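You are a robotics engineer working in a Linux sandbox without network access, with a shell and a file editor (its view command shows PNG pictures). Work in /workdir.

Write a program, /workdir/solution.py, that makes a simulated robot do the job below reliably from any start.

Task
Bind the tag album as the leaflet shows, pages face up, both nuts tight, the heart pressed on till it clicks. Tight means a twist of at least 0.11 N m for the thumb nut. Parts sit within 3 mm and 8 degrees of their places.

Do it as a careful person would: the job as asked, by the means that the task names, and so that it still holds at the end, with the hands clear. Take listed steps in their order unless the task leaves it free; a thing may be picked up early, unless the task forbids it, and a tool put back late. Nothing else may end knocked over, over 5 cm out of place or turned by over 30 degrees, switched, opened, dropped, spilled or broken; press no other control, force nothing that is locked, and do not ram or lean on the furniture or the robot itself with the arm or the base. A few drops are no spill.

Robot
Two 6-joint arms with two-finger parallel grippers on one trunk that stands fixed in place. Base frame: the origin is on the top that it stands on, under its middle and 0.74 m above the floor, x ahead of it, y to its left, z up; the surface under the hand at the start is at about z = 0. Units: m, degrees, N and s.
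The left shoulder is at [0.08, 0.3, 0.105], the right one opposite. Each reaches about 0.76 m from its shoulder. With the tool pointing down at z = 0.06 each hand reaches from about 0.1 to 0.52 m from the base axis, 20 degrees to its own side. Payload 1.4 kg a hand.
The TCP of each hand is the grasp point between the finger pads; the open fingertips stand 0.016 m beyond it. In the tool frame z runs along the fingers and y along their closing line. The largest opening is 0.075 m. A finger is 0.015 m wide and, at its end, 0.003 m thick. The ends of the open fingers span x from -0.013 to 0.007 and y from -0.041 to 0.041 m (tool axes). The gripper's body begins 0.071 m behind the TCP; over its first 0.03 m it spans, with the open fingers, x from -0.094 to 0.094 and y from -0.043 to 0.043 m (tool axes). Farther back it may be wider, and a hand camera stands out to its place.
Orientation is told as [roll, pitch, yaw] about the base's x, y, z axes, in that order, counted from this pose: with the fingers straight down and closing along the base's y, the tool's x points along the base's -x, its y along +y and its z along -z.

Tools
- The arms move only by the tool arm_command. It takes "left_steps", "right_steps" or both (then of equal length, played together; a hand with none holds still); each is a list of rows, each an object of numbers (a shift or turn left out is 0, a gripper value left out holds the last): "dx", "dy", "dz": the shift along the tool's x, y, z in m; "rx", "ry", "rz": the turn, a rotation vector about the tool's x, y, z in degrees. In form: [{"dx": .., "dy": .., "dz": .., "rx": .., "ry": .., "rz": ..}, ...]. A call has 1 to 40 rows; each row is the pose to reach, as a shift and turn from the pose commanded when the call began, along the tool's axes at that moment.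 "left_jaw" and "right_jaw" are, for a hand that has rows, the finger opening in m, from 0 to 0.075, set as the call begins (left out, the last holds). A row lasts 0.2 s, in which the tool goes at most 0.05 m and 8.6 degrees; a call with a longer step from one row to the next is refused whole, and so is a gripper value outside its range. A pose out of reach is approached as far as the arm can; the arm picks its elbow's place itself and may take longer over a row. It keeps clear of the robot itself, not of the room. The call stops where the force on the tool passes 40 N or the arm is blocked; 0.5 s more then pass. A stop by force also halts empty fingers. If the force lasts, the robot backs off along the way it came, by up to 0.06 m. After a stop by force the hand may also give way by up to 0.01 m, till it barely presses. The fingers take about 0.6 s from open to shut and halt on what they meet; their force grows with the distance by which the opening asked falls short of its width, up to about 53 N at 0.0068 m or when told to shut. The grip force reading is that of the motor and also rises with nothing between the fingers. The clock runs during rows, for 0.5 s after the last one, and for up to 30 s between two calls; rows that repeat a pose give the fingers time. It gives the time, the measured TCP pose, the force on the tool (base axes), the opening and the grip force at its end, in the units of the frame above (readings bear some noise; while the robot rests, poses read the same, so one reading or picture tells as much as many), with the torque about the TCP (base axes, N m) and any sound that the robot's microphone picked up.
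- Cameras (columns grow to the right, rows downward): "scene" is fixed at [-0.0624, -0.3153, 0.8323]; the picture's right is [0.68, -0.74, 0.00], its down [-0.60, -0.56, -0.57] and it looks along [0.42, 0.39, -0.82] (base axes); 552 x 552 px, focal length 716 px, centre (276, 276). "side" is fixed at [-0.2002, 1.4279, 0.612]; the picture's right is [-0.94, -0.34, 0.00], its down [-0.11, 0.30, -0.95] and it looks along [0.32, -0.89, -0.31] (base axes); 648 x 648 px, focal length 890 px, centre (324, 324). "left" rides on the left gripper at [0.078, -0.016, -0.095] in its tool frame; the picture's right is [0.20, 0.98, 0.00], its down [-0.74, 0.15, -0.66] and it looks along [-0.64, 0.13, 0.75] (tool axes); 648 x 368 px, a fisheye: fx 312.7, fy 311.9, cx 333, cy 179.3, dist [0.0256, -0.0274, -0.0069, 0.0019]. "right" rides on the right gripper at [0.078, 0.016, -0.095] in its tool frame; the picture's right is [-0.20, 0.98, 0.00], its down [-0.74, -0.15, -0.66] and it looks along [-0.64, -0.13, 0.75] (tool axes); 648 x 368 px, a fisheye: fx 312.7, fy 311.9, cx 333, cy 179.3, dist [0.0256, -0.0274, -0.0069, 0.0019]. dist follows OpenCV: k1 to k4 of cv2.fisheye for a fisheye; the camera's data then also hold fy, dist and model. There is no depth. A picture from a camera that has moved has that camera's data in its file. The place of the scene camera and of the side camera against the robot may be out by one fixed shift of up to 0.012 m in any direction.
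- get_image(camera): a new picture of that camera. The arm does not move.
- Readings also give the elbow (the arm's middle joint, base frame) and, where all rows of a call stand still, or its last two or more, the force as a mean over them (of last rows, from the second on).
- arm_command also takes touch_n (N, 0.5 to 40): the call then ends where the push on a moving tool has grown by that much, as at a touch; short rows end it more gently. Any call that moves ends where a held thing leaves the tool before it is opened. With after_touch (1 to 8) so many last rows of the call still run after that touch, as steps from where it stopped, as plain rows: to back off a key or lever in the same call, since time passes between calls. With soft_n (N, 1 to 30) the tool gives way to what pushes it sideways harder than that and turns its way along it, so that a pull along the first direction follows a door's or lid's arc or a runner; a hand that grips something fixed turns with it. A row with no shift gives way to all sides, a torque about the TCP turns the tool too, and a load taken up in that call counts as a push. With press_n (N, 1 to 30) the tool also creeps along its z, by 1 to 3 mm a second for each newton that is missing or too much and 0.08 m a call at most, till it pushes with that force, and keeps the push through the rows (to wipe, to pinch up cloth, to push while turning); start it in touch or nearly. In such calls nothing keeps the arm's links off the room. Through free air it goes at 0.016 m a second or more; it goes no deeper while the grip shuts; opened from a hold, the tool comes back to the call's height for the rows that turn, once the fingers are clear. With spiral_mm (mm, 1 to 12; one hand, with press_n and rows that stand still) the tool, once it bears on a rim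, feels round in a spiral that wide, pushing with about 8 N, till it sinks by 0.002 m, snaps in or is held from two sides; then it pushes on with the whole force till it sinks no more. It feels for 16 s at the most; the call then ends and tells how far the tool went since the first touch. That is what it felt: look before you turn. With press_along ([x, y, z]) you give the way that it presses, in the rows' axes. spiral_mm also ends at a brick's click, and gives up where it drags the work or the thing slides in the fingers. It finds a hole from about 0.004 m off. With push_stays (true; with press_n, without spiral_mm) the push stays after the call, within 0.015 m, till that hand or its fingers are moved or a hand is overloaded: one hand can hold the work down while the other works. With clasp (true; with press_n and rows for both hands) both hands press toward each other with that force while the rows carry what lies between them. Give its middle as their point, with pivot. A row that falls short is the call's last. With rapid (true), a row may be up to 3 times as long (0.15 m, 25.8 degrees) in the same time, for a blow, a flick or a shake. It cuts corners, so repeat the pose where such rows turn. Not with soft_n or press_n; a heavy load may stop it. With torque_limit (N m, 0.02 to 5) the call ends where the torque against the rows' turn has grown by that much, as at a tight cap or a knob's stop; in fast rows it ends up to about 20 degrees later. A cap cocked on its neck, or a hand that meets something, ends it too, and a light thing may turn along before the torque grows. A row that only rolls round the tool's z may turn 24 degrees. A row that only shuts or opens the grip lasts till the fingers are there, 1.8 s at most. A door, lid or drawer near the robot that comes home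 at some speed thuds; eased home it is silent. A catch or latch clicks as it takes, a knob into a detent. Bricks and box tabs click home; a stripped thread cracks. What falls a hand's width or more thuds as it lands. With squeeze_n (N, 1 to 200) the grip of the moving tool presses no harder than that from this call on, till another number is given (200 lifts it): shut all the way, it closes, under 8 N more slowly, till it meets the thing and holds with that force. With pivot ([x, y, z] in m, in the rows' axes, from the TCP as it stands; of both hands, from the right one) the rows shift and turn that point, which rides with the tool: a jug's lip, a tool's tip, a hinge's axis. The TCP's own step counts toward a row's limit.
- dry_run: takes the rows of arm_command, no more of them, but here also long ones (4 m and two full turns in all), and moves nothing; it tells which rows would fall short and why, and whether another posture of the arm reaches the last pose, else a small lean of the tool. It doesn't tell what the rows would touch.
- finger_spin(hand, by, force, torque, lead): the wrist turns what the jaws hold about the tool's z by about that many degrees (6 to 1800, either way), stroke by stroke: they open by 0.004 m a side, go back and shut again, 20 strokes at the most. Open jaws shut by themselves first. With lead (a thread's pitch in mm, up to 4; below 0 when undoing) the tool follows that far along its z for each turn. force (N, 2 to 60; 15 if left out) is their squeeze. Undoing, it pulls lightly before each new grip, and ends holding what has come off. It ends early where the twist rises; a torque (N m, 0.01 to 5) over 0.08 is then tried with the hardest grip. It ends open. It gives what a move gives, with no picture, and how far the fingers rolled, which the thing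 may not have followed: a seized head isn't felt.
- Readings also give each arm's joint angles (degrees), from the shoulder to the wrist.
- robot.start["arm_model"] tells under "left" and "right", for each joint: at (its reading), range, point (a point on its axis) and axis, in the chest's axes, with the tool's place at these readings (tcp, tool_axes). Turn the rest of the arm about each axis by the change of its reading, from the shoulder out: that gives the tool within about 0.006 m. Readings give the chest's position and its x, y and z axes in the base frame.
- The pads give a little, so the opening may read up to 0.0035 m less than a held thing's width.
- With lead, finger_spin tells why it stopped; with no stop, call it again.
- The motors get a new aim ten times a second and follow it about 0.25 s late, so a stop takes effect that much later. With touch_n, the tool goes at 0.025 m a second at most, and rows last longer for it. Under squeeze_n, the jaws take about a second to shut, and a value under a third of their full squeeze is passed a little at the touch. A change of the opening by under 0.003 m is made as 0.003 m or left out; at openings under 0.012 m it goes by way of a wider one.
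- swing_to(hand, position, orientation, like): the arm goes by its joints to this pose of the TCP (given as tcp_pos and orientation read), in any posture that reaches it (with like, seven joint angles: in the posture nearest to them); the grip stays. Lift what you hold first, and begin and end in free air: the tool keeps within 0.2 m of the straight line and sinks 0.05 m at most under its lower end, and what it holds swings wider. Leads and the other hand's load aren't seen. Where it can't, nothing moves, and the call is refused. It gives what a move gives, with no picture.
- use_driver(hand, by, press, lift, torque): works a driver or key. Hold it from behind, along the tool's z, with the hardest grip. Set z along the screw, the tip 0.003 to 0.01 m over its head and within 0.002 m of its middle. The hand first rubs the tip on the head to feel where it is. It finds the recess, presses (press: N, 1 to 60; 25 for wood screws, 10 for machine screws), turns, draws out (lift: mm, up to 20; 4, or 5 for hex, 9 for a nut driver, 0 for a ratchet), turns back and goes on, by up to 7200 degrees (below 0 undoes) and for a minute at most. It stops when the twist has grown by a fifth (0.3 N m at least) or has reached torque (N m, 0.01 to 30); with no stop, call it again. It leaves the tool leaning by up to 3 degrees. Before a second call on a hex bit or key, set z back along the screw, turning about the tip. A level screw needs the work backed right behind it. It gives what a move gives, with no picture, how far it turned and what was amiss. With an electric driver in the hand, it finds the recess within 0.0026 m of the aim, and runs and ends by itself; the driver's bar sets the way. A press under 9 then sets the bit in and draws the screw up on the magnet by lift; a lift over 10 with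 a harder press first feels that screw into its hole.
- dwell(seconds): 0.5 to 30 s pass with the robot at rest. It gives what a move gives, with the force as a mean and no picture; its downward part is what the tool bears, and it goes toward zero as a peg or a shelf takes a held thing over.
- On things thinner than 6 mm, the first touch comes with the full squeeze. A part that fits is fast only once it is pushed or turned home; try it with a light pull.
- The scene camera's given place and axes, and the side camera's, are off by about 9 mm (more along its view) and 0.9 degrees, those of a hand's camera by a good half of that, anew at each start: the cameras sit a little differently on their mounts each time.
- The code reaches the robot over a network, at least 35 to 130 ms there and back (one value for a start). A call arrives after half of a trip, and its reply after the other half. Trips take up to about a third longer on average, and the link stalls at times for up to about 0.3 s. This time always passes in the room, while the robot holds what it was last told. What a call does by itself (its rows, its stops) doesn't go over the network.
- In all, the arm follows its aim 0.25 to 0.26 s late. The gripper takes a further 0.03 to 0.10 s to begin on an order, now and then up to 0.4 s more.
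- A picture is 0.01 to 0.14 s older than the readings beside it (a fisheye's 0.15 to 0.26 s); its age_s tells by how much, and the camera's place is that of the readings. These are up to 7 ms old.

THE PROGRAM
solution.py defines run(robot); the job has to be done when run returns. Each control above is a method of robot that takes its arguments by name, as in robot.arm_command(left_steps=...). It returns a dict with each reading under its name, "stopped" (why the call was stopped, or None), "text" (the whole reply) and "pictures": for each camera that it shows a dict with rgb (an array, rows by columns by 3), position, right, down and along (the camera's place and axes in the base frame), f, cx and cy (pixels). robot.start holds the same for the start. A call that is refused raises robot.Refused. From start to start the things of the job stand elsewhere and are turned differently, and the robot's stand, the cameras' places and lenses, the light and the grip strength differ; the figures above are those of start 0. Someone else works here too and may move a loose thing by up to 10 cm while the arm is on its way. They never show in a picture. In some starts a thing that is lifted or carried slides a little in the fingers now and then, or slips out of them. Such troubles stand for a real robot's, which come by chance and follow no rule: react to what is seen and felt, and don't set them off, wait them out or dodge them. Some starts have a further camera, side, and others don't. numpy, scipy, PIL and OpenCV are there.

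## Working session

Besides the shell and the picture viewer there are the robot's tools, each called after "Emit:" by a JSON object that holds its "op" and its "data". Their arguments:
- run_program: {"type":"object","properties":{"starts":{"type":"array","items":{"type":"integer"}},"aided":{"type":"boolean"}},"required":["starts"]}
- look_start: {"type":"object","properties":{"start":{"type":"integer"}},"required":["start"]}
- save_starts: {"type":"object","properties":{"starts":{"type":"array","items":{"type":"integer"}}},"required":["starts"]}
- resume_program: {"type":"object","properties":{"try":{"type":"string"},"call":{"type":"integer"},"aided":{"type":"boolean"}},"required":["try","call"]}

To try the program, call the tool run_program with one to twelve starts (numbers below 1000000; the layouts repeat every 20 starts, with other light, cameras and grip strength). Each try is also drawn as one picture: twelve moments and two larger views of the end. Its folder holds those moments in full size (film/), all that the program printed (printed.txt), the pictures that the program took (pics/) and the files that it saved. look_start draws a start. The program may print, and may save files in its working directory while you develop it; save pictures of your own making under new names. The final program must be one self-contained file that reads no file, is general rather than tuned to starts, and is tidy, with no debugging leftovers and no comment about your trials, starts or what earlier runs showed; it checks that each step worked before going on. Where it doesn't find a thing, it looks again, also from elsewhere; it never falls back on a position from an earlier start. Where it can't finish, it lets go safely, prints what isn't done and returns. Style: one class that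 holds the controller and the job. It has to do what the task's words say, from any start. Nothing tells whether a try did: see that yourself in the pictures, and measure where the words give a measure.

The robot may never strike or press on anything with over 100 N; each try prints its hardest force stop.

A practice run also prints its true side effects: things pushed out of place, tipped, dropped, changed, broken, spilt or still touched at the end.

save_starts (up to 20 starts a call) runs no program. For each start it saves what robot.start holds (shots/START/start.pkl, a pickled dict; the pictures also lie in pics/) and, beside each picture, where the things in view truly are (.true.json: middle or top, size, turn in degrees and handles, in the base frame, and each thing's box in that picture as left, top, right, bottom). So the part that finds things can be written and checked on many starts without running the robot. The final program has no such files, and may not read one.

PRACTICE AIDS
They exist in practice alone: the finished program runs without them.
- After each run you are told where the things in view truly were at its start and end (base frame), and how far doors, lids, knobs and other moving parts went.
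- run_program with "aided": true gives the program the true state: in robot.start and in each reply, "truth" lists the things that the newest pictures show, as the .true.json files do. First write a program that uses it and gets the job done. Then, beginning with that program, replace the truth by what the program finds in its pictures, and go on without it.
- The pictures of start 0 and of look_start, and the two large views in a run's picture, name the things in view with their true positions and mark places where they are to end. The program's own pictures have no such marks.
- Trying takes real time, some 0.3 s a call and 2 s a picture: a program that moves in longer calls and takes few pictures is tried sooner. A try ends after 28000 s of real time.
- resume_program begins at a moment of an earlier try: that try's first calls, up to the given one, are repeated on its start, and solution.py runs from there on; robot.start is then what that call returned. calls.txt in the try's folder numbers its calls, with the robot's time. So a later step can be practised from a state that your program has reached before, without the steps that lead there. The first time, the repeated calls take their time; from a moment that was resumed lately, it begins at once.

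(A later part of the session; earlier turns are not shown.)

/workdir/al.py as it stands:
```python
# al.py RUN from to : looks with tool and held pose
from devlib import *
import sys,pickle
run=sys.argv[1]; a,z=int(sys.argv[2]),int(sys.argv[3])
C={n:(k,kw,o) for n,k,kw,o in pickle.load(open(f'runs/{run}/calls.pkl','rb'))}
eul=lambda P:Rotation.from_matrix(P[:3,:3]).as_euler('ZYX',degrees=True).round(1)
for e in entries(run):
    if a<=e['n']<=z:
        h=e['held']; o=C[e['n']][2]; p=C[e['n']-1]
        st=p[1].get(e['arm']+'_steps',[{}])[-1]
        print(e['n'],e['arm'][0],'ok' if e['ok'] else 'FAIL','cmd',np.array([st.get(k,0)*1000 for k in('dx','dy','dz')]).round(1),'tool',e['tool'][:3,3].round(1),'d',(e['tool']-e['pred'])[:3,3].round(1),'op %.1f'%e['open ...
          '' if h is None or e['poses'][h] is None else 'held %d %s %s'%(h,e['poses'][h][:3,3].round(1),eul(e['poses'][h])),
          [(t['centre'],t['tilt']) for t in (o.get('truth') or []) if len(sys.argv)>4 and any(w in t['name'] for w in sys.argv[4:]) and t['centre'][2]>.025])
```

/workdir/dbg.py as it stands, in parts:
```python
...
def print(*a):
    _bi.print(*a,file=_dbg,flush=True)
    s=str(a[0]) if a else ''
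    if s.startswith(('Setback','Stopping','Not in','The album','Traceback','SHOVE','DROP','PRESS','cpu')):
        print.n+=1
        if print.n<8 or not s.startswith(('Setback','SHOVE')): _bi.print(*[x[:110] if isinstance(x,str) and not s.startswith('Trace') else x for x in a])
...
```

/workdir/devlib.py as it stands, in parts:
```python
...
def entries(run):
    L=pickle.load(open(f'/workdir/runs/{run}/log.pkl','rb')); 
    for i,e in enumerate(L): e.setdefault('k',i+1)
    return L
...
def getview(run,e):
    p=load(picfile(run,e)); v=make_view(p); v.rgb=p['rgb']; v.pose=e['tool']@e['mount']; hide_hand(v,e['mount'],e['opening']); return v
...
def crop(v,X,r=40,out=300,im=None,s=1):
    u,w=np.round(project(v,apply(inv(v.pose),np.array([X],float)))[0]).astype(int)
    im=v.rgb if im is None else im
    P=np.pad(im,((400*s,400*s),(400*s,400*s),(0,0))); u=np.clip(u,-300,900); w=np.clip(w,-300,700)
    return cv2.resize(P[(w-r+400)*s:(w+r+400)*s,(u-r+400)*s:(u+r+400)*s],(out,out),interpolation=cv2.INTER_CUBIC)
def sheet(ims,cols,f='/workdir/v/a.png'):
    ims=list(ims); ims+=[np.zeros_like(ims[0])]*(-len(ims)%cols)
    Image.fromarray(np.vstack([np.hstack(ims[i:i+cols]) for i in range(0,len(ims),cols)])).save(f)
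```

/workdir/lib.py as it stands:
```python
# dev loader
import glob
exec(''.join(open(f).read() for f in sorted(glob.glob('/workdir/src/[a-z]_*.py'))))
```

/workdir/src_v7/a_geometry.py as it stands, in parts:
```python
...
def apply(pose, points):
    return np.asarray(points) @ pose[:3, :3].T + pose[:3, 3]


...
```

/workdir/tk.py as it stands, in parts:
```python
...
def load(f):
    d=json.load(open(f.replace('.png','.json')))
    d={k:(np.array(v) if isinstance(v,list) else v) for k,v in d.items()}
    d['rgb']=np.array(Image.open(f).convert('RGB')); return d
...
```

Emit:
{"op": "run_program", "data": {"starts": [25,26,31,37,42,55], "aided": true}}

```text
start 25: the program ran to its end; ended at 5466 s after 3091 calls; force stops 0; side effects: none; picture: runs/054_start25/film.png
truly, at the start (base frame, m): spine strip middle [0.207, 0.005, 0.021], turned 0.0 degrees; album page middle [0.277, 0.32, 0.022], turned -90.0 degrees; spine strip middle [0.207, -0.041, 0.021], turned 0.0 degrees; album page middle [0.177, 0.32, 0.022], turned -90.0 degrees; spine strip middle [0.207, -0.087, 0.021], turned 0.0 degrees; album page middle [0.372, 0.32, 0.022], turned -90.0 degrees; spine strip middle [0.207, -0.133, 0.021], turned 0.0 degrees; album front cover middle [0.367, -0.075, 0.023], turned -90.0 degrees; thumb nut middle [0.389, 0.024, 0.017], turned 120.0 degrees; thumb nut middle [0.405, 0.214, 0.017], turned 19.0 degrees; heart brad middle [0.299, -0.012, 0.018], turned 43.0 degrees; folded teal t-shirt middle [0.232, -0.284, 0.03], turned -89.0 degrees; folded teal t-shirt middle [0.238, -0.279, 0.01], turned -91.0 degrees; album leaflet middle [0.542, 0.12, 0.133], turned -90.0 degrees; album kit board middle [0.272, 0.12, 0.01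], turned -90.0 degrees; album back cover middle [0.237, 0.12, 0.029], turned -90.0 degrees
truly, at the end (base frame, m): spine strip middle [0.255, 0.119, 0.015], turned 90.0 degrees; album page middle [0.237, 0.12, 0.021], turned -90.0 degrees; spine strip middle [0.256, 0.119, 0.022], turned -90.0 degrees; album page middle [0.237, 0.12, 0.027], turned -91.0 degrees; spine strip middle [0.256, 0.119, 0.029], turned -91.0 degrees; album page middle [0.236, 0.12, 0.034], turned -91.0 degrees; spine strip middle [0.256, 0.119, 0.036], turned -91.0 degrees; album front cover middle [0.237, 0.12, 0.042], turned -91.0 degrees; thumb nut middle [0.389, 0.024, 0.017], turned 120.0 degrees; thumb nut middle [0.256, 0.16, 0.047], turned -156.0 degrees; heart brad middle [0.29, -0.01, 0.018], turned 40.0 degrees; folded teal t-shirt middle [0.232, -0.284, 0.03], turned -89.0 degrees; folded teal t-shirt middle [0.238, -0.279, 0.01], turned -91.0 degrees; yellow t-shirt middle [0.264, 0.533, 0.037], its own corners (two of the hem, then the upper outer ends) [[0.278, 0.484, 0.005], [0.218, 0.502, 0.006], [0.177, 0.531, 0.005], [0.277, 0.568, 0.006]], the middle of its top edge [0.218, 0.515, 0.051], 18% lying open; t-shirt basket middle [0.252, 0.53, 0.033], turned 0.0 degrees; album back cover middle [0.237, 0.12, 0.029], turned -90.0 degrees
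DROP 26 spine strip 11 20 [-20.05 -26.31  66.53]
Setback: dropped on purpose [26].
DROP 68 green page 14 20 [-22.42  16.5   64.67]
Setback: dropped on purpose [68].
SHOVE 84 green page
Setback: the green page is out of reach [91].
SHOVE 97 green page
DROP 140 spine strip 10 20 [-17.35 -52.35  66.09]
DROP 372 blue page 11 20 [-3.14 52.76 64.27]
DROP 437 spine strip 11 21 [-10.97 -66.15  65.61]
DROP 488 pink page 10 23 [49.5  74.84 42.44]
DROP 537 spine strip 16 23 [ -8.9  -30.85  65.82]
DROP 609 front cover 9 21 [ 41.34 -80.03  48.66]
DROP 652 thumb nut 31 41 [-16.02  42.15  70.23]
Stopping: the thumb nut could not be put in its place [3090].
Not in place: thumb nut, thumb nut, heart.
cpu 302.709805656 t 5465.7

start 26: the program ran to its end; ended at 2838 s after 841 calls; force stops 0; side effects: none; picture: runs/054_start26/film.png
truly, at the start (base frame, m): spine strip middle [0.307, -0.145, 0.021], turned 0.0 degrees; album page middle [0.377, 0.17, 0.022], turned -90.0 degrees; spine strip middle [0.307, -0.191, 0.021], turned 0.0 degrees; album page middle [0.277, 0.17, 0.022], turned -90.0 degrees; spine strip middle [0.307, -0.237, 0.021], turned 0.0 degrees; album page middle [0.472, 0.17, 0.022], turned -90.0 degrees; spine strip middle [0.307, -0.283, 0.021], turned 0.0 degrees; album front cover middle [0.467, -0.225, 0.023], turned -90.0 degrees; thumb nut middle [0.367, 0.062, 0.017], turned 151.0 degrees; thumb nut middle [0.502, -0.091, 0.017], turned 30.0 degrees; heart brad middle [0.493, -0.045, 0.018], turned 126.0 degrees; yellow t-shirt middle [0.364, 0.383, 0.037], its own corners (two of the hem, then the upper outer ends) [[0.378, 0.334, 0.005], [0.318, 0.352, 0.006], [0.277, 0.381, 0.005], [0.377, 0.418, 0.006]], the middle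 of its top edge [0.318, 0.365, 0.051], 18% lying open; t-shirt basket middle [0.352, 0.38, 0.033], turned 0.0 degrees; folded teal t-shirt middle [0.332, -0.434, 0.03], turned -89.0 degrees; folded teal t-shirt middle [0.338, -0.429, 0.01], turned -91.0 degrees; album kit board middle [0.372, -0.03, 0.01], turned -90.0 degrees
truly, at the end (base frame, m): spine strip middle [0.356, -0.029, 0.015], turned 90.0 degrees; album page middle [0.338, -0.03, 0.021], turned -90.0 degrees; spine strip middle [0.357, -0.03, 0.022], turned 90.0 degrees; album page middle [0.338, -0.03, 0.027], turned -90.0 degrees; spine strip middle [0.357, -0.03, 0.029], turned 90.0 degrees; album page middle [0.337, -0.029, 0.034], turned -90.0 degrees; spine strip middle [0.356, -0.029, 0.036], turned 90.0 degrees; album front cover middle [0.373, -0.054, 0.036], turned -88.0 degrees; thumb nut middle [0.367, 0.062, 0.017], turned 151.0 degrees; thumb nut middle [0.502, -0.091, 0.017], turned 30.0 degrees; heart brad middle [0.493, -0.045, 0.018], turned 126.0 degrees; folded teal t-shirt middle [0.332, -0.434, 0.03], turned -89.0 degrees; yellow t-shirt middle [0.364, 0.383, 0.037], its own corners (two of the hem, then the upper outer ends) [[0.378, 0.334, 0.005], [0.318, 0.352, 0.006], [0.277, 0.381, 0.005], [0.377, 0.418, 0.006]], the middle of its top edge [0.318, 0.365, 0.051], 18% lying open; t-shirt basket middle [0.352, 0.38, 0.033], turned 0.0 degrees; folded teal t-shirt middle [0.338, -0.429, 0.01], turned -91.0 degrees; album back cover middle [0.337, -0.029, 0.029], turned -90.0 degrees
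DROP 24 spine strip 12 20 [-20.92 -31.79  67.04]
Setback: dropped on purpose [24].
DROP 95 green page 13 18 [-29.02  27.78  66.32]
Setback: dropped on purpose [95].
DROP 151 spine strip 15 20 [-13.58 -12.41  64.33]
Setback: dropped on purpose [151].
DROP 205 blue page 14 18 [-34.43   8.88  65.81]
DROP 250 spine strip 6 21 [ -32.67 -154.1    42.74]
DROP 302 pink page 12 21 [11.65 49.17 66.26]
DROP 377 spine strip 7 23 [ -24.35 -177.57   45.42]
DROP 526 front cover 15 20 [-26.19 -28.5   67.14]
Stopping: the front cover could not be put in its place [840].
Not in place: front cover, thumb nut, thumb nut, heart.
cpu 706.16696752 t 2837.8

start 31: the program ran to its end; ended at 2228 s after 887 calls; force stops 0; side effects: none; picture: runs/054_start31/film.png
truly, at the start (base frame, m): spine strip middle [0.307, 0.005, 0.021], turned 0.0 degrees; album page middle [0.377, 0.32, 0.022], turned -90.0 degrees; spine strip middle [0.307, -0.041, 0.021], turned 0.0 degrees; album page middle [0.277, 0.32, 0.022], turned -90.0 degrees; spine strip middle [0.307, -0.087, 0.021], turned 0.0 degrees; album page middle [0.472, 0.32, 0.022], turned -90.0 degrees; spine strip middle [0.307, -0.133, 0.021], turned 0.0 degrees; album front cover middle [0.467, -0.075, 0.023], turned -90.0 degrees; thumb nut middle [0.418, 0.219, 0.017], turned -30.0 degrees; thumb nut middle [0.506, 0.045, 0.017], turned -68.0 degrees; heart brad middle [0.406, -0.055, 0.018], turned -150.0 degrees; folded teal t-shirt middle [0.332, -0.284, 0.03], turned -89.0 degrees; folded teal t-shirt middle [0.338, -0.279, 0.01], turned -91.0 degrees; album kit board middle [0.372, 0.12, 0.01], turned -90.0 degrees; album back cover middle [0.337, 0.12, 0.029], turned -90.0 degrees; yellow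 t-shirt middle [0.364, 0.533, 0.037], its own corners (two of the hem, then the upper outer ends) [[0.378, 0.484, 0.005], [0.318, 0.502, 0.006], [0.277, 0.531, 0.005], [0.377, 0.568, 0.006]], the middle of its top edge [0.318, 0.515, 0.051], 18% lying open
truly, at the end (base frame, m): spine strip middle [0.355, 0.12, 0.015], turned -90.0 degrees; album page middle [0.337, 0.12, 0.021], turned -90.0 degrees; spine strip middle [0.355, 0.12, 0.022], turned -90.0 degrees; album page middle [0.337, 0.12, 0.028], turned -90.0 degrees; spine strip middle [0.355, 0.119, 0.029], turned -90.0 degrees; album page middle [0.336, 0.119, 0.035], turned -90.0 degrees; spine strip middle [0.355, 0.119, 0.036], turned -90.0 degrees; album front cover middle [0.336, 0.119, 0.043], turned -90.0 degrees; thumb nut middle [0.356, 0.16, 0.047], turned 45.0 degrees; thumb nut middle [0.356, 0.08, 0.047], turned 144.0 degrees; heart brad middle [0.328, 0.088, 0.049], turned -88.0 degrees; folded teal t-shirt middle [0.332, -0.284, 0.03], turned -89.0 degrees; folded teal t-shirt middle [0.338, -0.279, 0.01], turned -91.0 degrees; yellow t-shirt middle [0.364, 0.533, 0.037], its own corners (two of the hem, then the upper outer ends) [[0.378, 0.484, 0.005], [0.318, 0.502, 0.006], [0.277, 0.531, 0.005], [0.377, 0.568, 0.006]], the middle of its top edge [0.318, 0.515, 0.051], 18% lying open; t-shirt basket middle [0.352, 0.53, 0.033], turned 0.0 degrees; album back cover middle [0.337, 0.12, 0.029], turned -90.0 degrees
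DROP 29 spine strip 10 20 [-39.4  -31.66  64.72]
Setback: dropped on purpose [29].
DROP 71 green page 9 17 [-10.18  57.36  64.68]
Setback: dropped on purpose [71].
DROP 123 spine strip 13 20 [-23.53 -14.68  65.57]
Setback: dropped on purpose [123].
DROP 167 blue page 5 18 [-56.07 139.09  41.67]
DROP 217 spine strip 15 20 [-18.62  -6.24  63.63]
DROP 253 pink page 12 21 [ 64.56 113.54  41.8 ]
DROP 302 spine strip 22 24 [-15.25   4.47  65.87]
DROP 363 front cover 9 20 [ 33.17 -81.68  60.38]
DROP 492 thumb nut 15 44 [-13.88 102.52  45.26]
DROP 650 thumb nut 35 48 [-26.34 -42.57  71.13]
DROP 806 heart 13 16 [-44.87 -30.63  78.67]
PRESS 864 heart (np.float64(0.6757265142695845), np.float64(2.740811936631072))
The album is bound.
cpu 204.11835787 t 2227.8

start 37: the program ran to its end; ended at 2734 s after 1043 calls; force stops 0; side effects: none; picture: runs/054_start37/film.png
truly, at the start (base frame, m): spine strip middle [0.207, -0.095, 0.021], turned 0.0 degrees; album page middle [0.277, 0.22, 0.022], turned -90.0 degrees; spine strip middle [0.207, -0.141, 0.021], turned 0.0 degrees; album page middle [0.177, 0.22, 0.022], turned -90.0 degrees; spine strip middle [0.207, -0.187, 0.021], turned 0.0 degrees; album page middle [0.372, 0.22, 0.022], turned -90.0 degrees; spine strip middle [0.207, -0.233, 0.021], turned 0.0 degrees; album front cover middle [0.367, -0.175, 0.023], turned -90.0 degrees; thumb nut middle [0.274, 0.124, 0.017], turned 45.0 degrees; thumb nut middle [0.384, 0.071, 0.017], turned -171.0 degrees; heart brad middle [0.297, -0.179, 0.018], turned -84.0 degrees; yellow t-shirt middle [0.264, 0.433, 0.037], its own corners (two of the hem, then the upper outer ends) [[0.278, 0.384, 0.005], [0.218, 0.402, 0.006], [0.177, 0.431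, 0.005], [0.277, 0.468, 0.006]], the middle of its top edge [0.218, 0.415, 0.051], 18% lying open; folded teal t-shirt middle [0.232, -0.384, 0.03], turned -89.0 degrees; folded teal t-shirt middle [0.238, -0.379, 0.01], turned -91.0 degrees; t-shirt basket middle [0.252, 0.43, 0.033], turned 0.0 degrees; album leaflet middle [0.543, 0.033, 0.133], turned -91.0 degrees
truly, at the end (base frame, m): spine strip middle [0.256, 0.02, 0.015], turned 90.0 degrees; album page middle [0.237, 0.02, 0.021], turned -90.0 degrees; spine strip middle [0.256, 0.02, 0.022], turned -90.0 degrees; album page middle [0.237, 0.019, 0.028], turned -90.0 degrees; spine strip middle [0.256, 0.02, 0.029], turned 90.0 degrees; album page middle [0.237, 0.02, 0.035], turned -90.0 degrees; spine strip middle [0.256, 0.02, 0.036], turned 90.0 degrees; album front cover middle [0.237, 0.02, 0.043], turned -91.0 degrees; thumb nut middle [0.256, 0.06, 0.047], turned 80.0 degrees; thumb nut middle [0.256, -0.02, 0.047], turned -173.0 degrees; heart brad middle [0.229, -0.011, 0.049], turned -91.0 degrees; yellow t-shirt middle [0.264, 0.433, 0.037], its own corners (two of the hem, then the upper outer ends) [[0.278, 0.384, 0.005], [0.218, 0.402, 0.006], [0.177, 0.431, 0.005], [0.277, 0.468, 0.006]], the middle of its top edge [0.218, 0.415, 0.051], 18% lying open; folded teal t-shirt middle [0.232, -0.384, 0.03], turned -89.0 degrees; t-shirt basket middle [0.252, 0.43, 0.033], turned 0.0 degrees; folded teal t-shirt middle [0.238, -0.379, 0.01], turned -91.0 degrees; album back cover middle [0.237, 0.02, 0.029], turned -90.0 degrees
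DROP 24 spine strip 13 20 [-18.32 -14.59  62.06]
Setback: dropped on purpose [24].
DROP 72 green page 13 18 [-27.46  11.64  65.16]
Setback: dropped on purpose [72].
DROP 117 spine strip 5 20 [ -38.44 -114.27   40.34]
Setback: dropped on purpose [117].
DROP 163 blue page 8 18 [-50.2   90.25  64.97]
DROP 204 spine strip 9 20 [-14.77 -98.78  51.19]
DROP 251 pink page 15 22 [-11.14  17.33  64.94]
DROP 322 spine strip 16 24 [ -3.68 -40.93  67.1 ]
DROP 436 front cover 8 21 [ 53.91 -93.67  42.43]
DROP 490 thumb nut 32 46 [-38.41  57.09  70.99]
DROP 682 thumb nut 18 38 [ 7.2  20.4  75.76]
DROP 829 heart 13 17 [-36.46 -35.18  77.76]
solution.py:1488: UserWarning: Gimbal lock detected. Setting third angle to zero since it is not possible to uniquely determine all angles.
  self.take(part, detour)
The album is bound.
cpu 387.578505452 t 2734.4

start 42: the program ran to its end; ended at 1318 s after 535 calls; force stops 0; side effects: none; picture: runs/054_start42/film.png
truly, at the start (base frame, m): spine strip middle [0.207, 0.055, 0.021], turned 0.0 degrees; album page middle [0.277, 0.37, 0.022], turned -90.0 degrees; spine strip middle [0.207, 0.009, 0.021], turned 0.0 degrees; album page middle [0.177, 0.37, 0.022], turned -90.0 degrees; spine strip middle [0.207, -0.037, 0.021], turned 0.0 degrees; album page middle [0.372, 0.37, 0.022], turned -90.0 degrees; spine strip middle [0.207, -0.083, 0.021], turned 0.0 degrees; album front cover middle [0.367, -0.025, 0.023], turned -90.0 degrees; thumb nut middle [0.303, 0.108, 0.017], turned 170.0 degrees; thumb nut middle [0.37, 0.224, 0.017], turned 163.0 degrees; heart brad middle [0.376, 0.106, 0.018], turned 38.0 degrees; folded teal t-shirt middle [0.232, -0.234, 0.03], turned -89.0 degrees; folded teal t-shirt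 middle [0.238, -0.229, 0.01], turned -91.0 degrees; album kit board middle [0.272, 0.17, 0.01], turned -90.0 degrees; album leaflet middle [0.545, 0.135, 0.133], turned -88.0 degrees; album back cover middle [0.237, 0.17, 0.029], turned -90.0 degrees
truly, at the end (base frame, m): album page middle [0.236, 0.17, 0.021], turned -90.0 degrees; spine strip middle [0.255, 0.17, 0.022], turned -90.0 degrees; album page middle [0.236, 0.17, 0.027], turned -90.0 degrees; spine strip middle [0.256, 0.17, 0.029], turned -90.0 degrees; album page middle [0.237, 0.169, 0.034], turned -90.0 degrees; spine strip middle [0.255, 0.169, 0.036], turned -90.0 degrees; album front cover middle [0.237, 0.17, 0.042], turned -90.0 degrees; thumb nut middle [0.303, 0.108, 0.017], turned 170.0 degrees; thumb nut middle [0.255, 0.209, 0.047], turned 29.0 degrees; heart brad middle [0.375, 0.106, 0.018], turned 38.0 degrees; folded teal t-shirt middle [0.232, -0.234, 0.03], turned -89.0 degrees; folded teal t-shirt middle [0.238, -0.229, 0.01], turned -91.0 degrees; yellow t-shirt middle [0.264, 0.583, 0.037], its own corners (two of the hem, then the upper outer ends) [[0.278, 0.534, 0.005], [0.218, 0.552, 0.006], [0.177, 0.581, 0.005], [0.277, 0.618, 0.006]], the middle of its top edge [0.218, 0.565, 0.051], 18% lying open; t-shirt basket middle [0.252, 0.58, 0.033], turned 0.0 degrees; album back cover middle [0.236, 0.17, 0.029], turned -90.0 degrees; album kit board middle [0.272, 0.17, 0.01], turned -90.0 degrees
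DROP 25 spine strip 17 20 [-15.91  -1.31  63.9 ]
Setback: dropped on purpose [25].
DROP 67 green page 10 18 [-8.33 49.18 65.01]
Setback: dropped on purpose [67].
DROP 119 spine strip 18 20 [-16.34  -1.23  64.22]
Setback: dropped on purpose [119].
DROP 162 blue page 10 19 [-28.22 105.5   64.  ]
DROP 204 spine strip 6 20 [ -46.55 -126.06   41.9 ]
DROP 245 pink page 16 21 [-22.92   7.19  64.81]
DROP 347 spine strip 21 22 [-17.03   0.21  65.54]
DROP 363 front cover 9 20 [ 31.05 -75.73  57.34]
DROP 405 thumb nut 20 45 [-6.98 65.48 71.08]
Stopping: the thumb nut could not be put in its place [533].
Not in place: thumb nut, thumb nut, heart.
cpu 200.591587127 t 1318.0

start 55: the program ran to its end; ended at 2139 s after 830 calls; force stops 0; side effects: none; picture: runs/054_start55/film.png
truly, at the start (base frame, m): spine strip middle [0.257, -0.145, 0.021], turned 0.0 degrees; album page middle [0.327, 0.17, 0.022], turned -90.0 degrees; spine strip middle [0.257, -0.191, 0.021], turned 0.0 degrees; album page middle [0.227, 0.17, 0.022], turned -90.0 degrees; spine strip middle [0.257, -0.237, 0.021], turned 0.0 degrees; album page middle [0.422, 0.17, 0.022], turned -90.0 degrees; spine strip middle [0.257, -0.283, 0.021], turned 0.0 degrees; album front cover middle [0.417, -0.225, 0.023], turned -90.0 degrees; thumb nut middle [0.47, -0.176, 0.017], turned -83.0 degrees; thumb nut middle [0.308, 0.07, 0.017], turned 51.0 degrees; heart brad middle [0.396, 0.016, 0.018], turned -144.0 degrees; yellow t-shirt middle [0.314, 0.383, 0.037], its own corners (two of the hem, then the upper outer ends) [[0.328, 0.334, 0.005], [0.268, 0.352, 0.006], [0.227, 0.381, 0.005], [0.327, 0.418, 0.006]], the middle of its top edge [0.268, 0.365, 0.051], 18% lying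 open; t-shirt basket middle [0.302, 0.38, 0.033], turned 0.0 degrees; folded teal t-shirt middle [0.282, -0.434, 0.03], turned -89.0 degrees; folded teal t-shirt middle [0.288, -0.429, 0.01], turned -91.0 degrees; album kit board middle [0.322, -0.03, 0.01], turned -90.0 degrees
truly, at the end (base frame, m): spine strip middle [0.306, -0.03, 0.015], turned 89.0 degrees; album page middle [0.288, -0.03, 0.021], turned -91.0 degrees; spine strip middle [0.306, -0.03, 0.022], turned 89.0 degrees; album page middle [0.288, -0.03, 0.028], turned -91.0 degrees; spine strip middle [0.306, -0.03, 0.029], turned 89.0 degrees; album page middle [0.287, -0.03, 0.035], turned -91.0 degrees; spine strip middle [0.306, -0.03, 0.036], turned 89.0 degrees; album front cover middle [0.287, -0.03, 0.043], turned -90.0 degrees; thumb nut middle [0.367, -0.114, 0.02], turned 1.0 degrees; thumb nut middle [0.306, 0.01, 0.047], turned -87.0 degrees; heart brad middle [0.396, 0.016, 0.018], turned -144.0 degrees; yellow t-shirt middle [0.314, 0.383, 0.037], its own corners (two of the hem, then the upper outer ends) [[0.328, 0.334, 0.005], [0.268, 0.352, 0.006], [0.227, 0.381, 0.005], [0.327, 0.418, 0.006]], the middle of its top edge [0.268, 0.365, 0.051], 18% lying open; folded teal t-shirt middle [0.282, -0.434, 0.03], turned -89.0 degrees; t-shirt basket middle [0.302, 0.38, 0.033], turned 0.0 degrees; folded teal t-shirt middle [0.288, -0.429, 0.01], turned -91.0 degrees; album back cover middle [0.287, -0.03, 0.029], turned -91.0 degrees
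DROP 29 spine strip 8 20 [-36.33 -68.06  64.74]
Setback: dropped on purpose [29].
DROP 78 green page 15 18 [-33.08   2.17  64.52]
Setback: dropped on purpose [78].
Setback: the green page is not where it was seen [110].
DROP 156 spine strip 5 20 [ -44.29 -128.75   42.34]
Setback: dropped on purpose [156].
DROP 208 blue page 7 18 [-52.21 129.72  65.23]
DROP 256 spine strip 20 21 [-15.41  -0.93  63.39]
DROP 297 pink page 12 21 [12.15 62.49 65.04]
DROP 356 spine strip 6 24 [ -26.69 -201.28   42.28]
DROP 399 front cover 7 20 [  55.36 -101.79   42.57]
DROP 466 thumb nut 36 46 [-28.57  43.9   71.43]
DROP 645 thumb nut 45 47 [-15.2  -40.84  76.97]
solution.py:1488: UserWarning: Gimbal lock detected. Setting third angle to zero since it is not possible to uniquely determine all angles.
  self.take(part, detour)
Stopping: the thumb nut could not be put in its place [828].
Not in place: thumb nut, heart.
cpu 279.509323729 t 2138.6
```

```bash
cd /workdir; for s in 25 42; do echo "---- $s"; grep -A400 "DROP.*thumb nut" runs/054_start$s/debug.txt | cut -c1-170 | awk 'NR<=42' ; done
```

```text
---- 25
DROP 652 thumb nut 31 41 [-16.02  42.15  70.23]
Setback: dropped on purpose [652].
  search 654 thumb nut (array([-23.57,  66.73,   5.02]), -1, 24, 'rest', 0)
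  search 656 thumb nut (array([-23.46,  66.62,   4.47]), -2, 25, 'rest', 0)
TAKE 661 thumb nut left 36 [-0. -0. 20.] [90.  0.  0.] ()
  search 665 thumb nut (array([-24.05,  66.5 ,   4.86]), -7, 25, 'rest', 0)
   [802 arm_command] stopped in row 2 (left hand): the held thing left the tool; the commanded pose is now the measured one | left joints allow a turn about the tool's z 
   [838 arm_command] stopped in row 1 (left hand): the held thing left the tool; the commanded pose is now the measured one | left joints allow a turn about the tool's z 
   [856 arm_command] stopped in row 1 (left hand): the held thing left the tool; the commanded pose is now the measured one | left joints allow a turn about the tool's z 
   [946 arm_command] stopped in row 2 (left hand): the held thing left the tool; the commanded pose is now the measured one | left joints allow a turn about the tool's z 
Setback: the thumb nut does not come tight [960].
   [1054 arm_command] stopped in row 1 (left hand): the held thing left the tool; the commanded pose is now the measured one | left joints allow a turn about the tool's z
Setback: the thumb nut does not come tight [1234].
   [1242 arm_command] stopped in row 3 (left hand): the held thing left the tool; the commanded pose is now the measured one | left joints allow a turn about the tool's z
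   [1314 arm_command] stopped in row 1 (left hand): the held thing left the tool; the commanded pose is now the measured one | left joints allow a turn about the tool's z
   [1332 arm_command] stopped in row 1 (left hand): the held thing left the tool; the commanded pose is now the measured one | left joints allow a turn about the tool's z
   [1350 arm_command] stopped in row 2 (left hand): the held thing left the tool; the commanded pose is now the measured one | left joints allow a turn about the tool's z
   [1368 arm_command] stopped in row 1 (left hand): the held thing left the tool; the commanded pose is now the measured one | left joints allow a turn about the tool's z
   [1386 arm_command] stopped in row 1 (left hand): the held thing left the tool; the commanded pose is now the measured one | left joints allow a turn about the tool's z
   [1404 arm_command] stopped in row 1 (left hand): the held thing left the tool; the commanded pose is now the measured one | left joints allow a turn about the tool's z
   [1440 arm_command] stopped in row 1 (left hand): the held thing left the tool; the commanded pose is now the measured one | left joints allow a turn about the tool's z
   [1458 arm_command] stopped in row 1 (left hand): the held thing left the tool; the commanded pose is now the measured one | left joints allow a turn about the tool's z
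Setback: the thumb nut does not come tight [1522].
   [1530 arm_command] stopped in row 1 (left hand): the held thing left the tool; the commanded pose is now the measured one | left joints allow a turn about the tool's z
   [1548 arm_command] stopped in row 1 (left hand): the held thing left the tool; the commanded pose is now the measured one | left joints allow a turn about the tool's z
   [1584 arm_command] stopped in row 1 (left hand): the held thing left the tool; the commanded pose is now the measured one | left joints allow a turn about the tool's z
   [1602 arm_command] stopped in row 3 (left hand): the held thing left the tool; the commanded pose is now the measured one | left joints allow a turn about the tool's z
   [1656 arm_command] stopped in row 2 (left hand): the held thing left the tool; the commanded pose is now the measured one | left joints allow a turn about the tool's z
   [1708 arm_command] stopped in row 2 (left hand): the held thing left the tool; the commanded pose is now the measured one | left joints allow a turn about the tool's z
   [1778 arm_command] stopped in row 1 (left hand): the held thing left the tool; the commanded pose is now the measured one | left joints allow a turn about the tool's z
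Setback: the thumb nut does not come tight [1810].
   [1938 arm_command] stopped in row 1 (left hand): the held thing left the tool; the commanded pose is now the measured one | left joints allow a turn about the tool's z
   [2022 arm_command] stopped in row 1 (left hand): the held thing left the tool; the commanded pose is now the measured one | left joints allow a turn about the tool's z
Setback: the thumb nut does not come tight [2090].
   [2134 arm_command] stopped in row 2 (left hand): the held thing left the tool; the commanded pose is now the measured one | left joints allow a turn about the tool's z
   [2170 arm_command] stopped in row 2 (left hand): the held thing left the tool; the commanded pose is now the measured one | left joints allow a turn about the tool's z
   [2206 arm_command] stopped in row 2 (left hand): the held thing left the tool; the commanded pose is now the measured one | left joints allow a turn about the tool's z
   [2224 arm_command] stopped in row 2 (left hand): the held thing left the tool; the commanded pose is now the measured one | left joints allow a turn about the tool's z
   [2278 arm_command] stopped in row 1 (left hand): the held thing left the tool; the commanded pose is now the measured one | left joints allow a turn about the tool's z
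Setback: the thumb nut does not come tight [2374].
   [2488 arm_command] stopped in row 2 (left hand): the held thing left the tool; the commanded pose is now the measured one | left joints allow a turn about the tool's z
   [2506 arm_command] stopped in row 2 (left hand): the held thing left the tool; the commanded pose is now the measured one | left joints allow a turn about the tool's z
---- 42
DROP 405 thumb nut 20 45 [-6.98 65.48 71.08]
Setback: dropped on purpose [405].
  search 407 thumb nut (array([23.94, 97.97,  0.  ]), 0, 0, 'rest', 0)
  search 409 thumb nut (array([24.22, 98.27,  0.  ]), 0, 0, 'rest', 0)
TAKE 414 thumb nut left 36 [ 0. -0. 20.] [-120.    0.    0.] ()
  search 419 thumb nut (array([24.86, 99.93,  0.  ]), 0, 0, 'rest', 0)
Setback: the thumb nut has come off its post [434].
  search 438 thumb nut (array([-20.31,  42.73,  36.92]), 0, 1, 'rest', 0)
  search 440 thumb nut (array([-20.34,  42.69,  36.91]), 0, 1, 'rest', 0)
TAKE 445 thumb nut left 36 [ 0. -0. 20.] [-90.   0.   0.] ()
  search 447 thumb nut (array([-16.93,  42.6 ,  47.32]), -163, 2, 'rest', 1)
Setback: the thumb nut is not where it was seen [447].
TAKE 451 thumb nut left 36 [ 0.  -0.  -6.5] [-180.    0. -180.] ()
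  search 455 thumb nut (array([ 6.45, 46.43, 12.  ]), 180, 0, 'rest', 1)
Setback: the thumb nut is not where it was seen [455].
  search 458 thumb nut (array([-20.06,  39.06,  36.  ]), 0, 1, 'rest', 0)
TAKE 463 thumb nut left 36 [-0. -0. 20.] [-90.   0.   0.] ()
  search 465 thumb nut (array([-16.81,  42.5 ,  47.35]), 180, 3, 'rest', 1)
Setback: the thumb nut is not where it was seen [465].
TAKE 469 thumb nut left 36 [ 0.   0.  -6.5] [180.   0. 180.] ()
  search 471 thumb nut (array([-2.92, 40.24,  5.81]), 0, 0, 'rest', 0)
Setback: the thumb nut is not where it was seen [471].
  search 473 thumb nut (array([-20.14,  40.85,  36.87]), 0, 1, 'rest', 0)
TAKE 478 thumb nut left 36 [ 0. -0. 20.] [-60.   0.   0.] ()
  search 480 thumb nut (array([-19.73,  43.55,  36.93]), 0, 1, 'rest', 0)
Setback: the thumb nut is not where it was seen [480].
TAKE 485 thumb nut left 36 [ 0.  0. 20.] [-60.   0.   0.] ()
  search 487 thumb nut (array([-17.95,  41.47,  47.31]), -176, 1, 'rest', 1)
Setback: the thumb nut is not where it was seen [487].
TAKE 491 thumb nut left 36 [-0.  -0.  -6.5] [ 150.   -0. -180.] ()
  search 493 thumb nut (array([-18.24,  37.9 ,  47.35]), -180, 1, 'rest', 1)
Setback: the thumb nut is not where it was seen [493].
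TAKE 497 thumb nut left 36 [ 0.  -0.  -6.5] [ 150.   -0. -180.] ()
  search 501 thumb nut (array([ 1.41, 48.83,  5.86]), 0, 1, 'rest', 0)
Setback: the thumb nut lies otherwise than it seemed [501].
  search 504 thumb nut (array([-20.55,  39.25,  36.8 ]), 0, 0, 'rest', 0)
TAKE 509 thumb nut left 36 [-0.  0. 20.] [-30.   0.   0.] ()
  search 515 thumb nut (array([ 7.29, 29.52,  0.  ]), 0, 0, 'rest', 0)
Setback: the fingers have not closed on the thumb nut [517].
  search 520 thumb nut (array([-20.34,  41.63,  36.9 ]), 0, 1, 'rest', 0)
TAKE 525 thumb nut left 36 [ 0. -0. 20.] [-30.   0.   0.] ()
  search 531 thumb nut (array([ 4.59, 31.22,  3.96]), 0, 22, 'rest', 0)
```

```bash
cd /workdir; echo ---26; grep -A400 "DROP.*front cover" runs/054_start26/debug.txt | cut -c1-170 | awk 'NR<=36'; echo ---55;  grep -A400 "DROP 645" runs/054_start55/debug.txt | cut -c1-170 | awk 'NR<=50'
```

```text
---26
DROP 526 front cover 15 20 [-26.19 -28.5   67.14]
Setback: dropped on purpose [526].
  search 528 front cover None
  search 531 front cover None
  search 533 front cover None
  search 536 front cover None
  search 538 front cover None
  search 541 front cover None
  search 543 front cover None
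  search 545 front cover None
  search 547 front cover (array([-21.65,  -0.77,  35.31]), -178, 8, 'rest', 0)
  search 550 front cover None
  search 553 front cover None
Setback: the front cover is not where it was seen [553].
  search 555 front cover None
  search 557 front cover None
  search 559 front cover None
  search 562 front cover None
  search 564 front cover None
  search 567 front cover None
  search 569 front cover None
  search 571 front cover None
  search 573 front cover None
  search 576 front cover None
  search 578 front cover None
  search 580 front cover None
  search 582 front cover None
Setback: the front cover is nowhere to be seen [582].
  search 584 front cover None
  search 587 front cover None
  search 589 front cover None
  search 592 front cover None
  search 594 front cover None
  search 597 front cover None
  search 599 front cover None
  search 601 front cover None
---55
DROP 645 thumb nut 45 47 [-15.2  -40.84  76.97]
Setback: dropped on purpose [645].
  search 647 thumb nut (array([-13.23, -44.03,  35.93]), 0, 35, 'rest', 0)
  search 649 thumb nut (array([  0.27, -30.43,   5.82]), 0, 19, 'rest', 0)
TAKE 660 thumb nut right 36 [-2.9 -0.  20.8] [  0. -12.   0.] ()
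  search 662 thumb nut None
Setback: the thumb nut is not where it was seen [662].
  search 665 thumb nut None
  search 668 thumb nut (array([ -7.6 , -44.93,  36.3 ]), 0, 0, 'rest', 0)
  search 671 thumb nut (array([-13.08, -41.87,  41.08]), 115, 0, 'rest', 2)
TAKE 673 thumb nut right 36 [-11.9   0.   14.2] [  0. -59.  -0.] ()
  search 675 thumb nut None
Setback: the thumb nut is not where it was seen [675].
  search 677 thumb nut (array([  8.84, -33.81,   0.  ]), 0, 0, 'rest', 0)
  search 679 thumb nut None
  search 682 thumb nut (array([ -8.54, -45.69,  36.3 ]), 0, 1, 'rest', 0)
TAKE 691 thumb nut right 36 [ 0. -0. 20.] [-60.   0.   0.] ()
  search 693 thumb nut (array([ -5.29, -64.26,   5.78]), 0, 0, 'rest', 0)
Setback: the thumb nut is not where it was seen [693].
  search 695 thumb nut (array([  4.25, -31.18,   5.15]), 0, 22, 'rest', 0)
TAKE 736 thumb nut left 36 [-0.  0. 20.] [ 0.  0. -0.] ()
  search 738 thumb nut (array([ -8.95, -45.84,  33.48]), -1, 20, 'rest', 0)
Setback: the thumb nut is not where it was seen [738].
TAKE 748 thumb nut right 36 [-0.  0. 20.] [-30.   0.   0.] ()
  search 750 thumb nut None
Setback: the thumb nut is not where it was seen [750].
  search 752 thumb nut (array([-13.15, -42.56,  41.43]), 142, 3, 'rest', 2)
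  search 754 thumb nut None
  search 757 thumb nut (array([ 14.46, -74.32,  10.05]), 99, 0, 'rest', 2)
Setback: the thumb nut is not where it was seen [757].
  search 760 thumb nut None
  search 763 thumb nut (array([ 27.93, -67.39,  10.05]), -44, 0, 'rest', 2)
TAKE 768 thumb nut right 36 [-12.5   0.    7. ] [180.  90.   0.] ()
  search 770 thumb nut (array([-13.22, -66.07,   4.6 ]), -5, 26, 'rest', 0)
Setback: the thumb nut is not where it was seen [770].
TAKE 780 thumb nut right 36 [ 0.  0. 20.] [-60.   0.   0.] ()
  search 782 thumb nut (array([-13.18, -42.39,  41.47]), 144, 3, 'rest', 2)
Setback: the thumb nut is not where it was seen [782].
TAKE 787 thumb nut right 36 [-12.5  -0.    7. ] [180.  90.   0.] ()
  search 792 thumb nut (array([-13.4 , -43.51,  41.24]), -25, 2, 'rest', 2)
LAYBY 795 thumb nut [ 45.   -79.    10.05] -89.99999999999999
TAKE 801 thumb nut right 36 [-11.9   0.   14.2] [  0. -59.   0.] ()
  search 804 thumb nut (array([ 44.4 , -85.08,   0.  ]), 0, 0, 'rest', 0)
Setback: the thumb nut is not where it was seen [804].
  search 808 thumb nut (array([ 47.48, -84.29,   0.  ]), 0, 0, 'rest', 0)
TAKE 817 thumb nut right 36 [-0.  0. 20.] [-30.   0.   0.] ()
  search 819 thumb nut (array([ 44.89, -90.2 ,  10.05]), -89, 0, 'rest', 2)
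Setback: the thumb nut is not where it was seen [819].
TAKE 823 thumb nut left 36 [-11.1  -0.   17.2] [180.  43.   0.] ()
Setback: the left camera cannot make out the kit [828].
```

```bash
cd /workdir; python al.py 054_start25 660 830 nut | cut -c1-190 | awk 'NR<=9 || NR%3==0' | head -30; python - <<'E'
import pickle
C=pickle.load(open('/workdir/runs/054_start25/calls.pkl','rb'))
for n,k,kw,o in C[770:860]:
    if k=='arm_command': print(n,len(kw.get('left_steps',[])),kw.get('left_jaw'),kw.get('squeeze_n'),'op %.1f'%(o['left_gripper_width']*1000),'tq',o['left_wrist_torque'][2],'fz',o['left_force'][2],'z %.1f'%(o['left_tcp_pos'][2]*1000),bool(o['stopped']),end=' | ' if n%2 else '\n')
E
```

```text
663 l ok cmd [-31.9  22.6  76.4] tool [-20.8  73.7  46.9] d [ 0.9 -1.2 -0.6] op 35.9  []
665 l ok cmd [-11.   -1.4  22.9] tool [-19.3  74.6  22.9] d [ 0.8 -0.2  0.2] op 35.9  []
668 l ok cmd [  8.9   1.8 -20.1] tool [-19.8  75.3  44.4] d [-0.1  0.3  0. ] op 19.2 held 13 [-22.5  66.8  26.1] [ -3.5   8.  -25. ] [([0.251, 0.191, 0.041], 151)]
670 l ok cmd [ 60.6  -2.4 -16.9] tool [-16.6  40.4  76.5] d [-0.4 -0.3  0.1] op 19.2 held 13 [-16.   39.9  57.1] [ 0.1 -1.9  2.1] [([0.256, 0.162, 0.073], 173)]
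672 l ok cmd [-2.5  1.2 11.9] tool [-16.3  41.1  65.5] d [ 0.4  0.1 -0. ] op 19.2 held 13 [-16.4  39.8  46.2] [-0.1  0.1 -0.1] [([0.256, 0.162, 0.062], 172)]
674 l ok cmd [-0.6  1.  11.4] tool [-16.3  40.9  53.5] d [-0.2 -0.7 -0. ] op 19.2 held 13 [-16.4  39.6  34.1] [-0.1  0.  -0.2] [([0.256, 0.161, 0.05], 172)]
679 l ok cmd [-0.  0. -0.] tool [-16.3  40.3  53.8] d [0.2 0.1 0. ] op 34.0  [([0.255, 0.16, 0.047], 180)]
681 l ok cmd [ 0.1 -0.6 -1.5] tool [-15.   40.5  55. ] d [0.5 0.7 0.3] op 34.0  [([0.255, 0.16, 0.047], 180)]
697 l ok cmd [ 0. -0.  0.] tool [-16.9  39.9  58.3] d [-0.6 -0.3 -0.3] op 34.0  [([0.257, 0.159, 0.047], 180)]
731 l ok cmd [-0.  0.  0.] tool [-16.2  40.4  54.8] d [0.  0.4 0.5] op 33.5  [([0.255, 0.161, 0.047], 180)]
765 l ok cmd [0. 0. 0.] tool [-16.6  40.1  54.2] d [-0.2  0.1  0.2] op 33.5  [([0.256, 0.161, 0.047], 180)]
799 l ok cmd [0. 0. 0.] tool [-17.5  40.   57.8] d [-0.8 -0.1  0.2] op 34.0  [([0.256, 0.159, 0.047], 180)]
819 l ok cmd [ 0.1 -0.3  2.6] tool [-16.1  39.8  54.5] d [-0.1 -0.2 -0. ] op 34.0  [([0.256, 0.159, 0.047], 180)]
771 3 None None op 18.6 tq 0.07 fz -0.1 z 67.1 False | 772 3 None None op 18.6 tq 0.04 fz 1.5 z 67.6 False
773 3 None None op 18.6 tq 0.06 fz 0.6 z 68.3 False | 774 3 None None op 18.6 tq -0.01 fz 0.1 z 69.7 False
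775 3 None None op 18.6 tq 0.06 fz 0.0 z 71.3 False | 776 3 None None op 18.6 tq 0.04 fz 0.7 z 73.3 False
777 1 None None op 18.6 tq 0.05 fz 0.6 z 73.6 False | 778 3 0.034 None op 33.5 tq 0.02 fz -0.6 z 72.3 False
779 40 None None op 33.5 tq -0.05 fz 0.6 z 72.1 False | 780 4 None None op 33.5 tq 0.01 fz 0.6 z 72.0 False
782 14 None None op 33.5 tq -0.01 fz 0.5 z 73.1 False
784 6 0.0 45 op 0.0 tq -0.04 fz 2.0 z 76.1 False
785 3 None None op 0.0 tq 0.04 fz 0.3 z 74.9 False | 786 3 None None op 0.0 tq -0.03 fz -0.1 z 72.9 False
787 3 None None op 0.0 tq 0.02 fz 2.5 z 72.0 False | 788 3 None None op 0.0 tq 0.05 fz -0.7 z 71.4 False
789 3 None None op 0.0 tq 0.04 fz 0.9 z 71.4 False | 790 3 None None op 0.0 tq 0.02 fz 1.4 z 72.1 False
791 3 None None op 0.0 tq 0.1 fz -0.6 z 72.8 False | 792 3 None None op 0.0 tq 0.0 fz 0.1 z 74.4 False
793 3 None None op 0.0 tq 0.07 fz -1.1 z 75.6 False | 794 3 None None op 0.0 tq 0.06 fz -1.4 z 77.4 False
795 1 None None op 0.0 tq 0.04 fz 0.5 z 78.0 False | 796 3 0.034 None op 34.0 tq 0.02 fz 0.7 z 77.7 False
797 40 None None op 34.0 tq 0.01 fz 1.1 z 75.5 False | 798 4 None None op 34.0 tq -0.03 fz 0.3 z 75.5 False
800 14 None None op 34.0 tq 0.0 fz -0.2 z 72.1 False
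802 6 0.0 45 op 0.0 tq 0.0 fz -0.2 z 76.1 True
803 3 None None op 0.0 tq 0.05 fz -1.1 z 74.5 False | 804 3 None None op 0.0 tq 0.07 fz -0.2 z 72.8 False
805 3 None None op 0.0 tq 0.02 fz 0.2 z 71.9 False | 806 3 None None op 0.0 tq 0.09 fz -0.2 z 71.4 False
807 3 None None op 0.0 tq -0.01 fz 0.5 z 71.4 False | 808 3 None None op 0.0 tq 0.04 fz 1.1 z 71.9 False
809 3 None None op 0.0 tq 0.05 fz -1.2 z 72.8 False | 810 3 None None op 0.0 tq 0.04 fz 0.7 z 73.9 False
811 3 None None op 0.0 tq 0.02 fz 0.9 z 75.6 False | 812 3 None None op 0.0 tq 0.04 fz 1.5 z 77.4 False
813 1 None None op 0.0 tq 0.04 fz 0.6 z 77.8 False | 814 3 0.034 None op 34.0 tq -0.01 fz 0.4 z 77.8 False
815 40 None None op 34.0 tq -0.03 fz 1.8 z 75.0 False | 816 4 None None op 34.0 tq -0.03 fz 0.8 z 75.0 False
818 14 None None op 34.0 tq -0.01 fz -0.3 z 72.2 False
820 6 0.0 45 op 18.6 tq -0.02 fz 0.1 z 72.4 False
821 3 None None op 18.6 tq 0.06 fz 0.7 z 70.9 False | 822 3 None None op 18.6 tq 0.03 fz -0.2 z 69.2 False
823 3 None None op 18.6 tq -0.01 fz 1.3 z 68.1 False | 824 3 None None op 18.6 tq 0.03 fz -0.3 z 67.8 False
825 3 None None op 18.6 tq 0.05 fz -0.5 z 67.5 False | 826 3 None None op 18.6 tq 0.05 fz -0.9 z 68.0 False
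827 3 None None op 18.6 tq 0.04 fz 0.2 z 69.2 False | 828 3 None None op 18.6 tq 0.02 fz 0.2 z 70.6 False
829 3 None None op 18.6 tq 0.03 fz 0.8 z 72.0 False | 830 3 None None op 18.6 tq 0.05 fz 0.9 z 73.4 False
831 1 None None op 18.6 tq 0.02 fz 2.1 z 74.1 False | 832 3 0.034 None op 33.5 tq -0.01 fz -0.2 z 73.6 False
833 40 None None op 33.5 tq -0.02 fz 0.8 z 72.4 False | 834 4 None None op 33.5 tq 0.01 fz -1.5 z 71.5 False
836 14 None None op 33.5 tq 0.02 fz 1.1 z 72.6 False
838 6 0.0 45 op 0.0 tq 0.07 fz 0.9 z 75.8 True
839 3 None None op 0.0 tq 0.06 fz -0.7 z 74.5 False | 840 3 None None op 0.0 tq 0.04 fz 1.9 z 73.0 False
841 3 None None op 0.0 tq 0.05 fz -1.1 z 72.0 False | 842 3 None None op 0.0 tq 0.03 fz -2.0 z 71.4 False
843 3 None None op 0.0 tq 0.07 fz 0.8 z 71.6 False | 844 3 None None op 0.0 tq 0.06 fz 1.1 z 72.2 False
845 3 None None op 0.0 tq 0.04 fz 0.1 z 72.8 False | 846 3 None None op 0.0 tq 0.03 fz -0.6 z 74.2 False
847 3 None None op 0.0 tq 0.02 fz -0.3 z 75.7 False | 848 3 None None op 0.0 tq 0.03 fz 0.9 z 77.2 False
849 1 None None op 0.0 tq 0.04 fz 0.6 z 78.0 False | 850 3 0.034 None op 34.0 tq 0.0 fz 0.8 z 78.0 False
851 40 None None op 34.0 tq -0.03 fz 0.3 z 75.6 False | 852 4 None None op 34.0 tq -0.02 fz 0.0 z 75.5 False
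854 14 None None op 34.0 tq 0.02 fz -1.2 z 72.1 False
856 6 0.0 45 op 0.0 tq -0.04 fz 0.1 z 76.3 True
857 3 None None op 0.0 tq 0.08 fz 0.5 z 75.2 False | 858 3 None None op 0.0 tq 0.03 fz -1.9 z 73.5 False
859 3 None None op 0.0 tq 0.06 fz 0.7 z 72.1 False | 860 3 None None op 0.0 tq 0.07 fz -1.7 z 71.8 False
```

```bash
cd /workdir; python al.py 054_start42 412 448 nut | cut -c1-200; python - <<'E'
from devlib import *
o=[]
for run,ti,ns in (('054_start25',13,(665,668,700,790,960)),('054_start42',13,(419,426,434,440,447))):
    E={e['n']:e for e in entries(run)}
    for n in ns:
        n=min(E,key=lambda m:abs(m-n)); e=E[n]; v=getview(run,e)
        c=crop(v,apply(e['tool'],[0,0,14]),70,260).copy(); cv2.putText(c,str(n),(5,20),0,.7,(255,0,0),2); o.append(c)
sheet(o,5)
E
```

```text
417 l ok cmd [0. 0. 0.] tool [25.4 97.8 46.1] d [ 1.1 -0.1  0.6] op 36.4  []
419 l ok cmd [ 2.  -1.1 26. ] tool [24.3 99.8 20. ] d [-0.2  0.3 -0.2] op 36.4  []
422 l ok cmd [ -0.6  -0.6 -22.3] tool [ 24.5 100.1  41.4] d [ 0.  -0.4  0.2] op 18.7 held 13 [ 24.5 100.3  21.4] [-0.   0.2 -0.1] [([0.295, 0.269, 0.038], 180)]
425 l ok cmd [-0.2 -2.5 -6.2] tool [-15.   40.3  76.7] d [1.  0.1 1. ] op 18.7 held 13 [-14.9  40.1  56.7] [-0.  -0.2 -0.1] [([0.257, 0.211, 0.073], 180)]
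427 l ok cmd [-0.2  0.7 10.8] tool [-16.5  39.7  66.8] d [-0.4 -0.5  0.2] op 18.7 held 13 [-16.4  39.6  46.8] [-0.2 -0.1  0.1] [([0.255, 0.211, 0.063], 180)]
429 l ok cmd [-0.7 -0.8 11.9] tool [-16.   39.9  53.7] d [ 0.1  0.5 -0.2] op 18.7 held 13 [-16.1  39.6  33.7] [ 0.2  0.3 -0.4] [([0.256, 0.211, 0.05], 179)]
434 l ok cmd [0. 0. 0.] tool [-16.1  39.1  53.6] d [-0.3 -0.6 -0. ] op 33.8  [([0.255, 0.21, 0.047], 180)]
438 l ok cmd [0. 0. 0.] tool [-34.9  57.6 124.5] d [ 0.5 -0.1  0.6] op 74.9  [([0.255, 0.21, 0.047], 180)]
440 l ok cmd [ 0.5  1.  -0.4] tool [-34.4  58.1 125.9] d [ 0.2 -0.1 -0.1] op 74.9  [([0.255, 0.21, 0.047], 180)]
447 l ok cmd [-21.8  -3.2  44.1] tool [-20.9  43.4  82.1] d [0.3 0.3 0.7] op 36.0  [([0.255, 0.21, 0.047], 180)]
```

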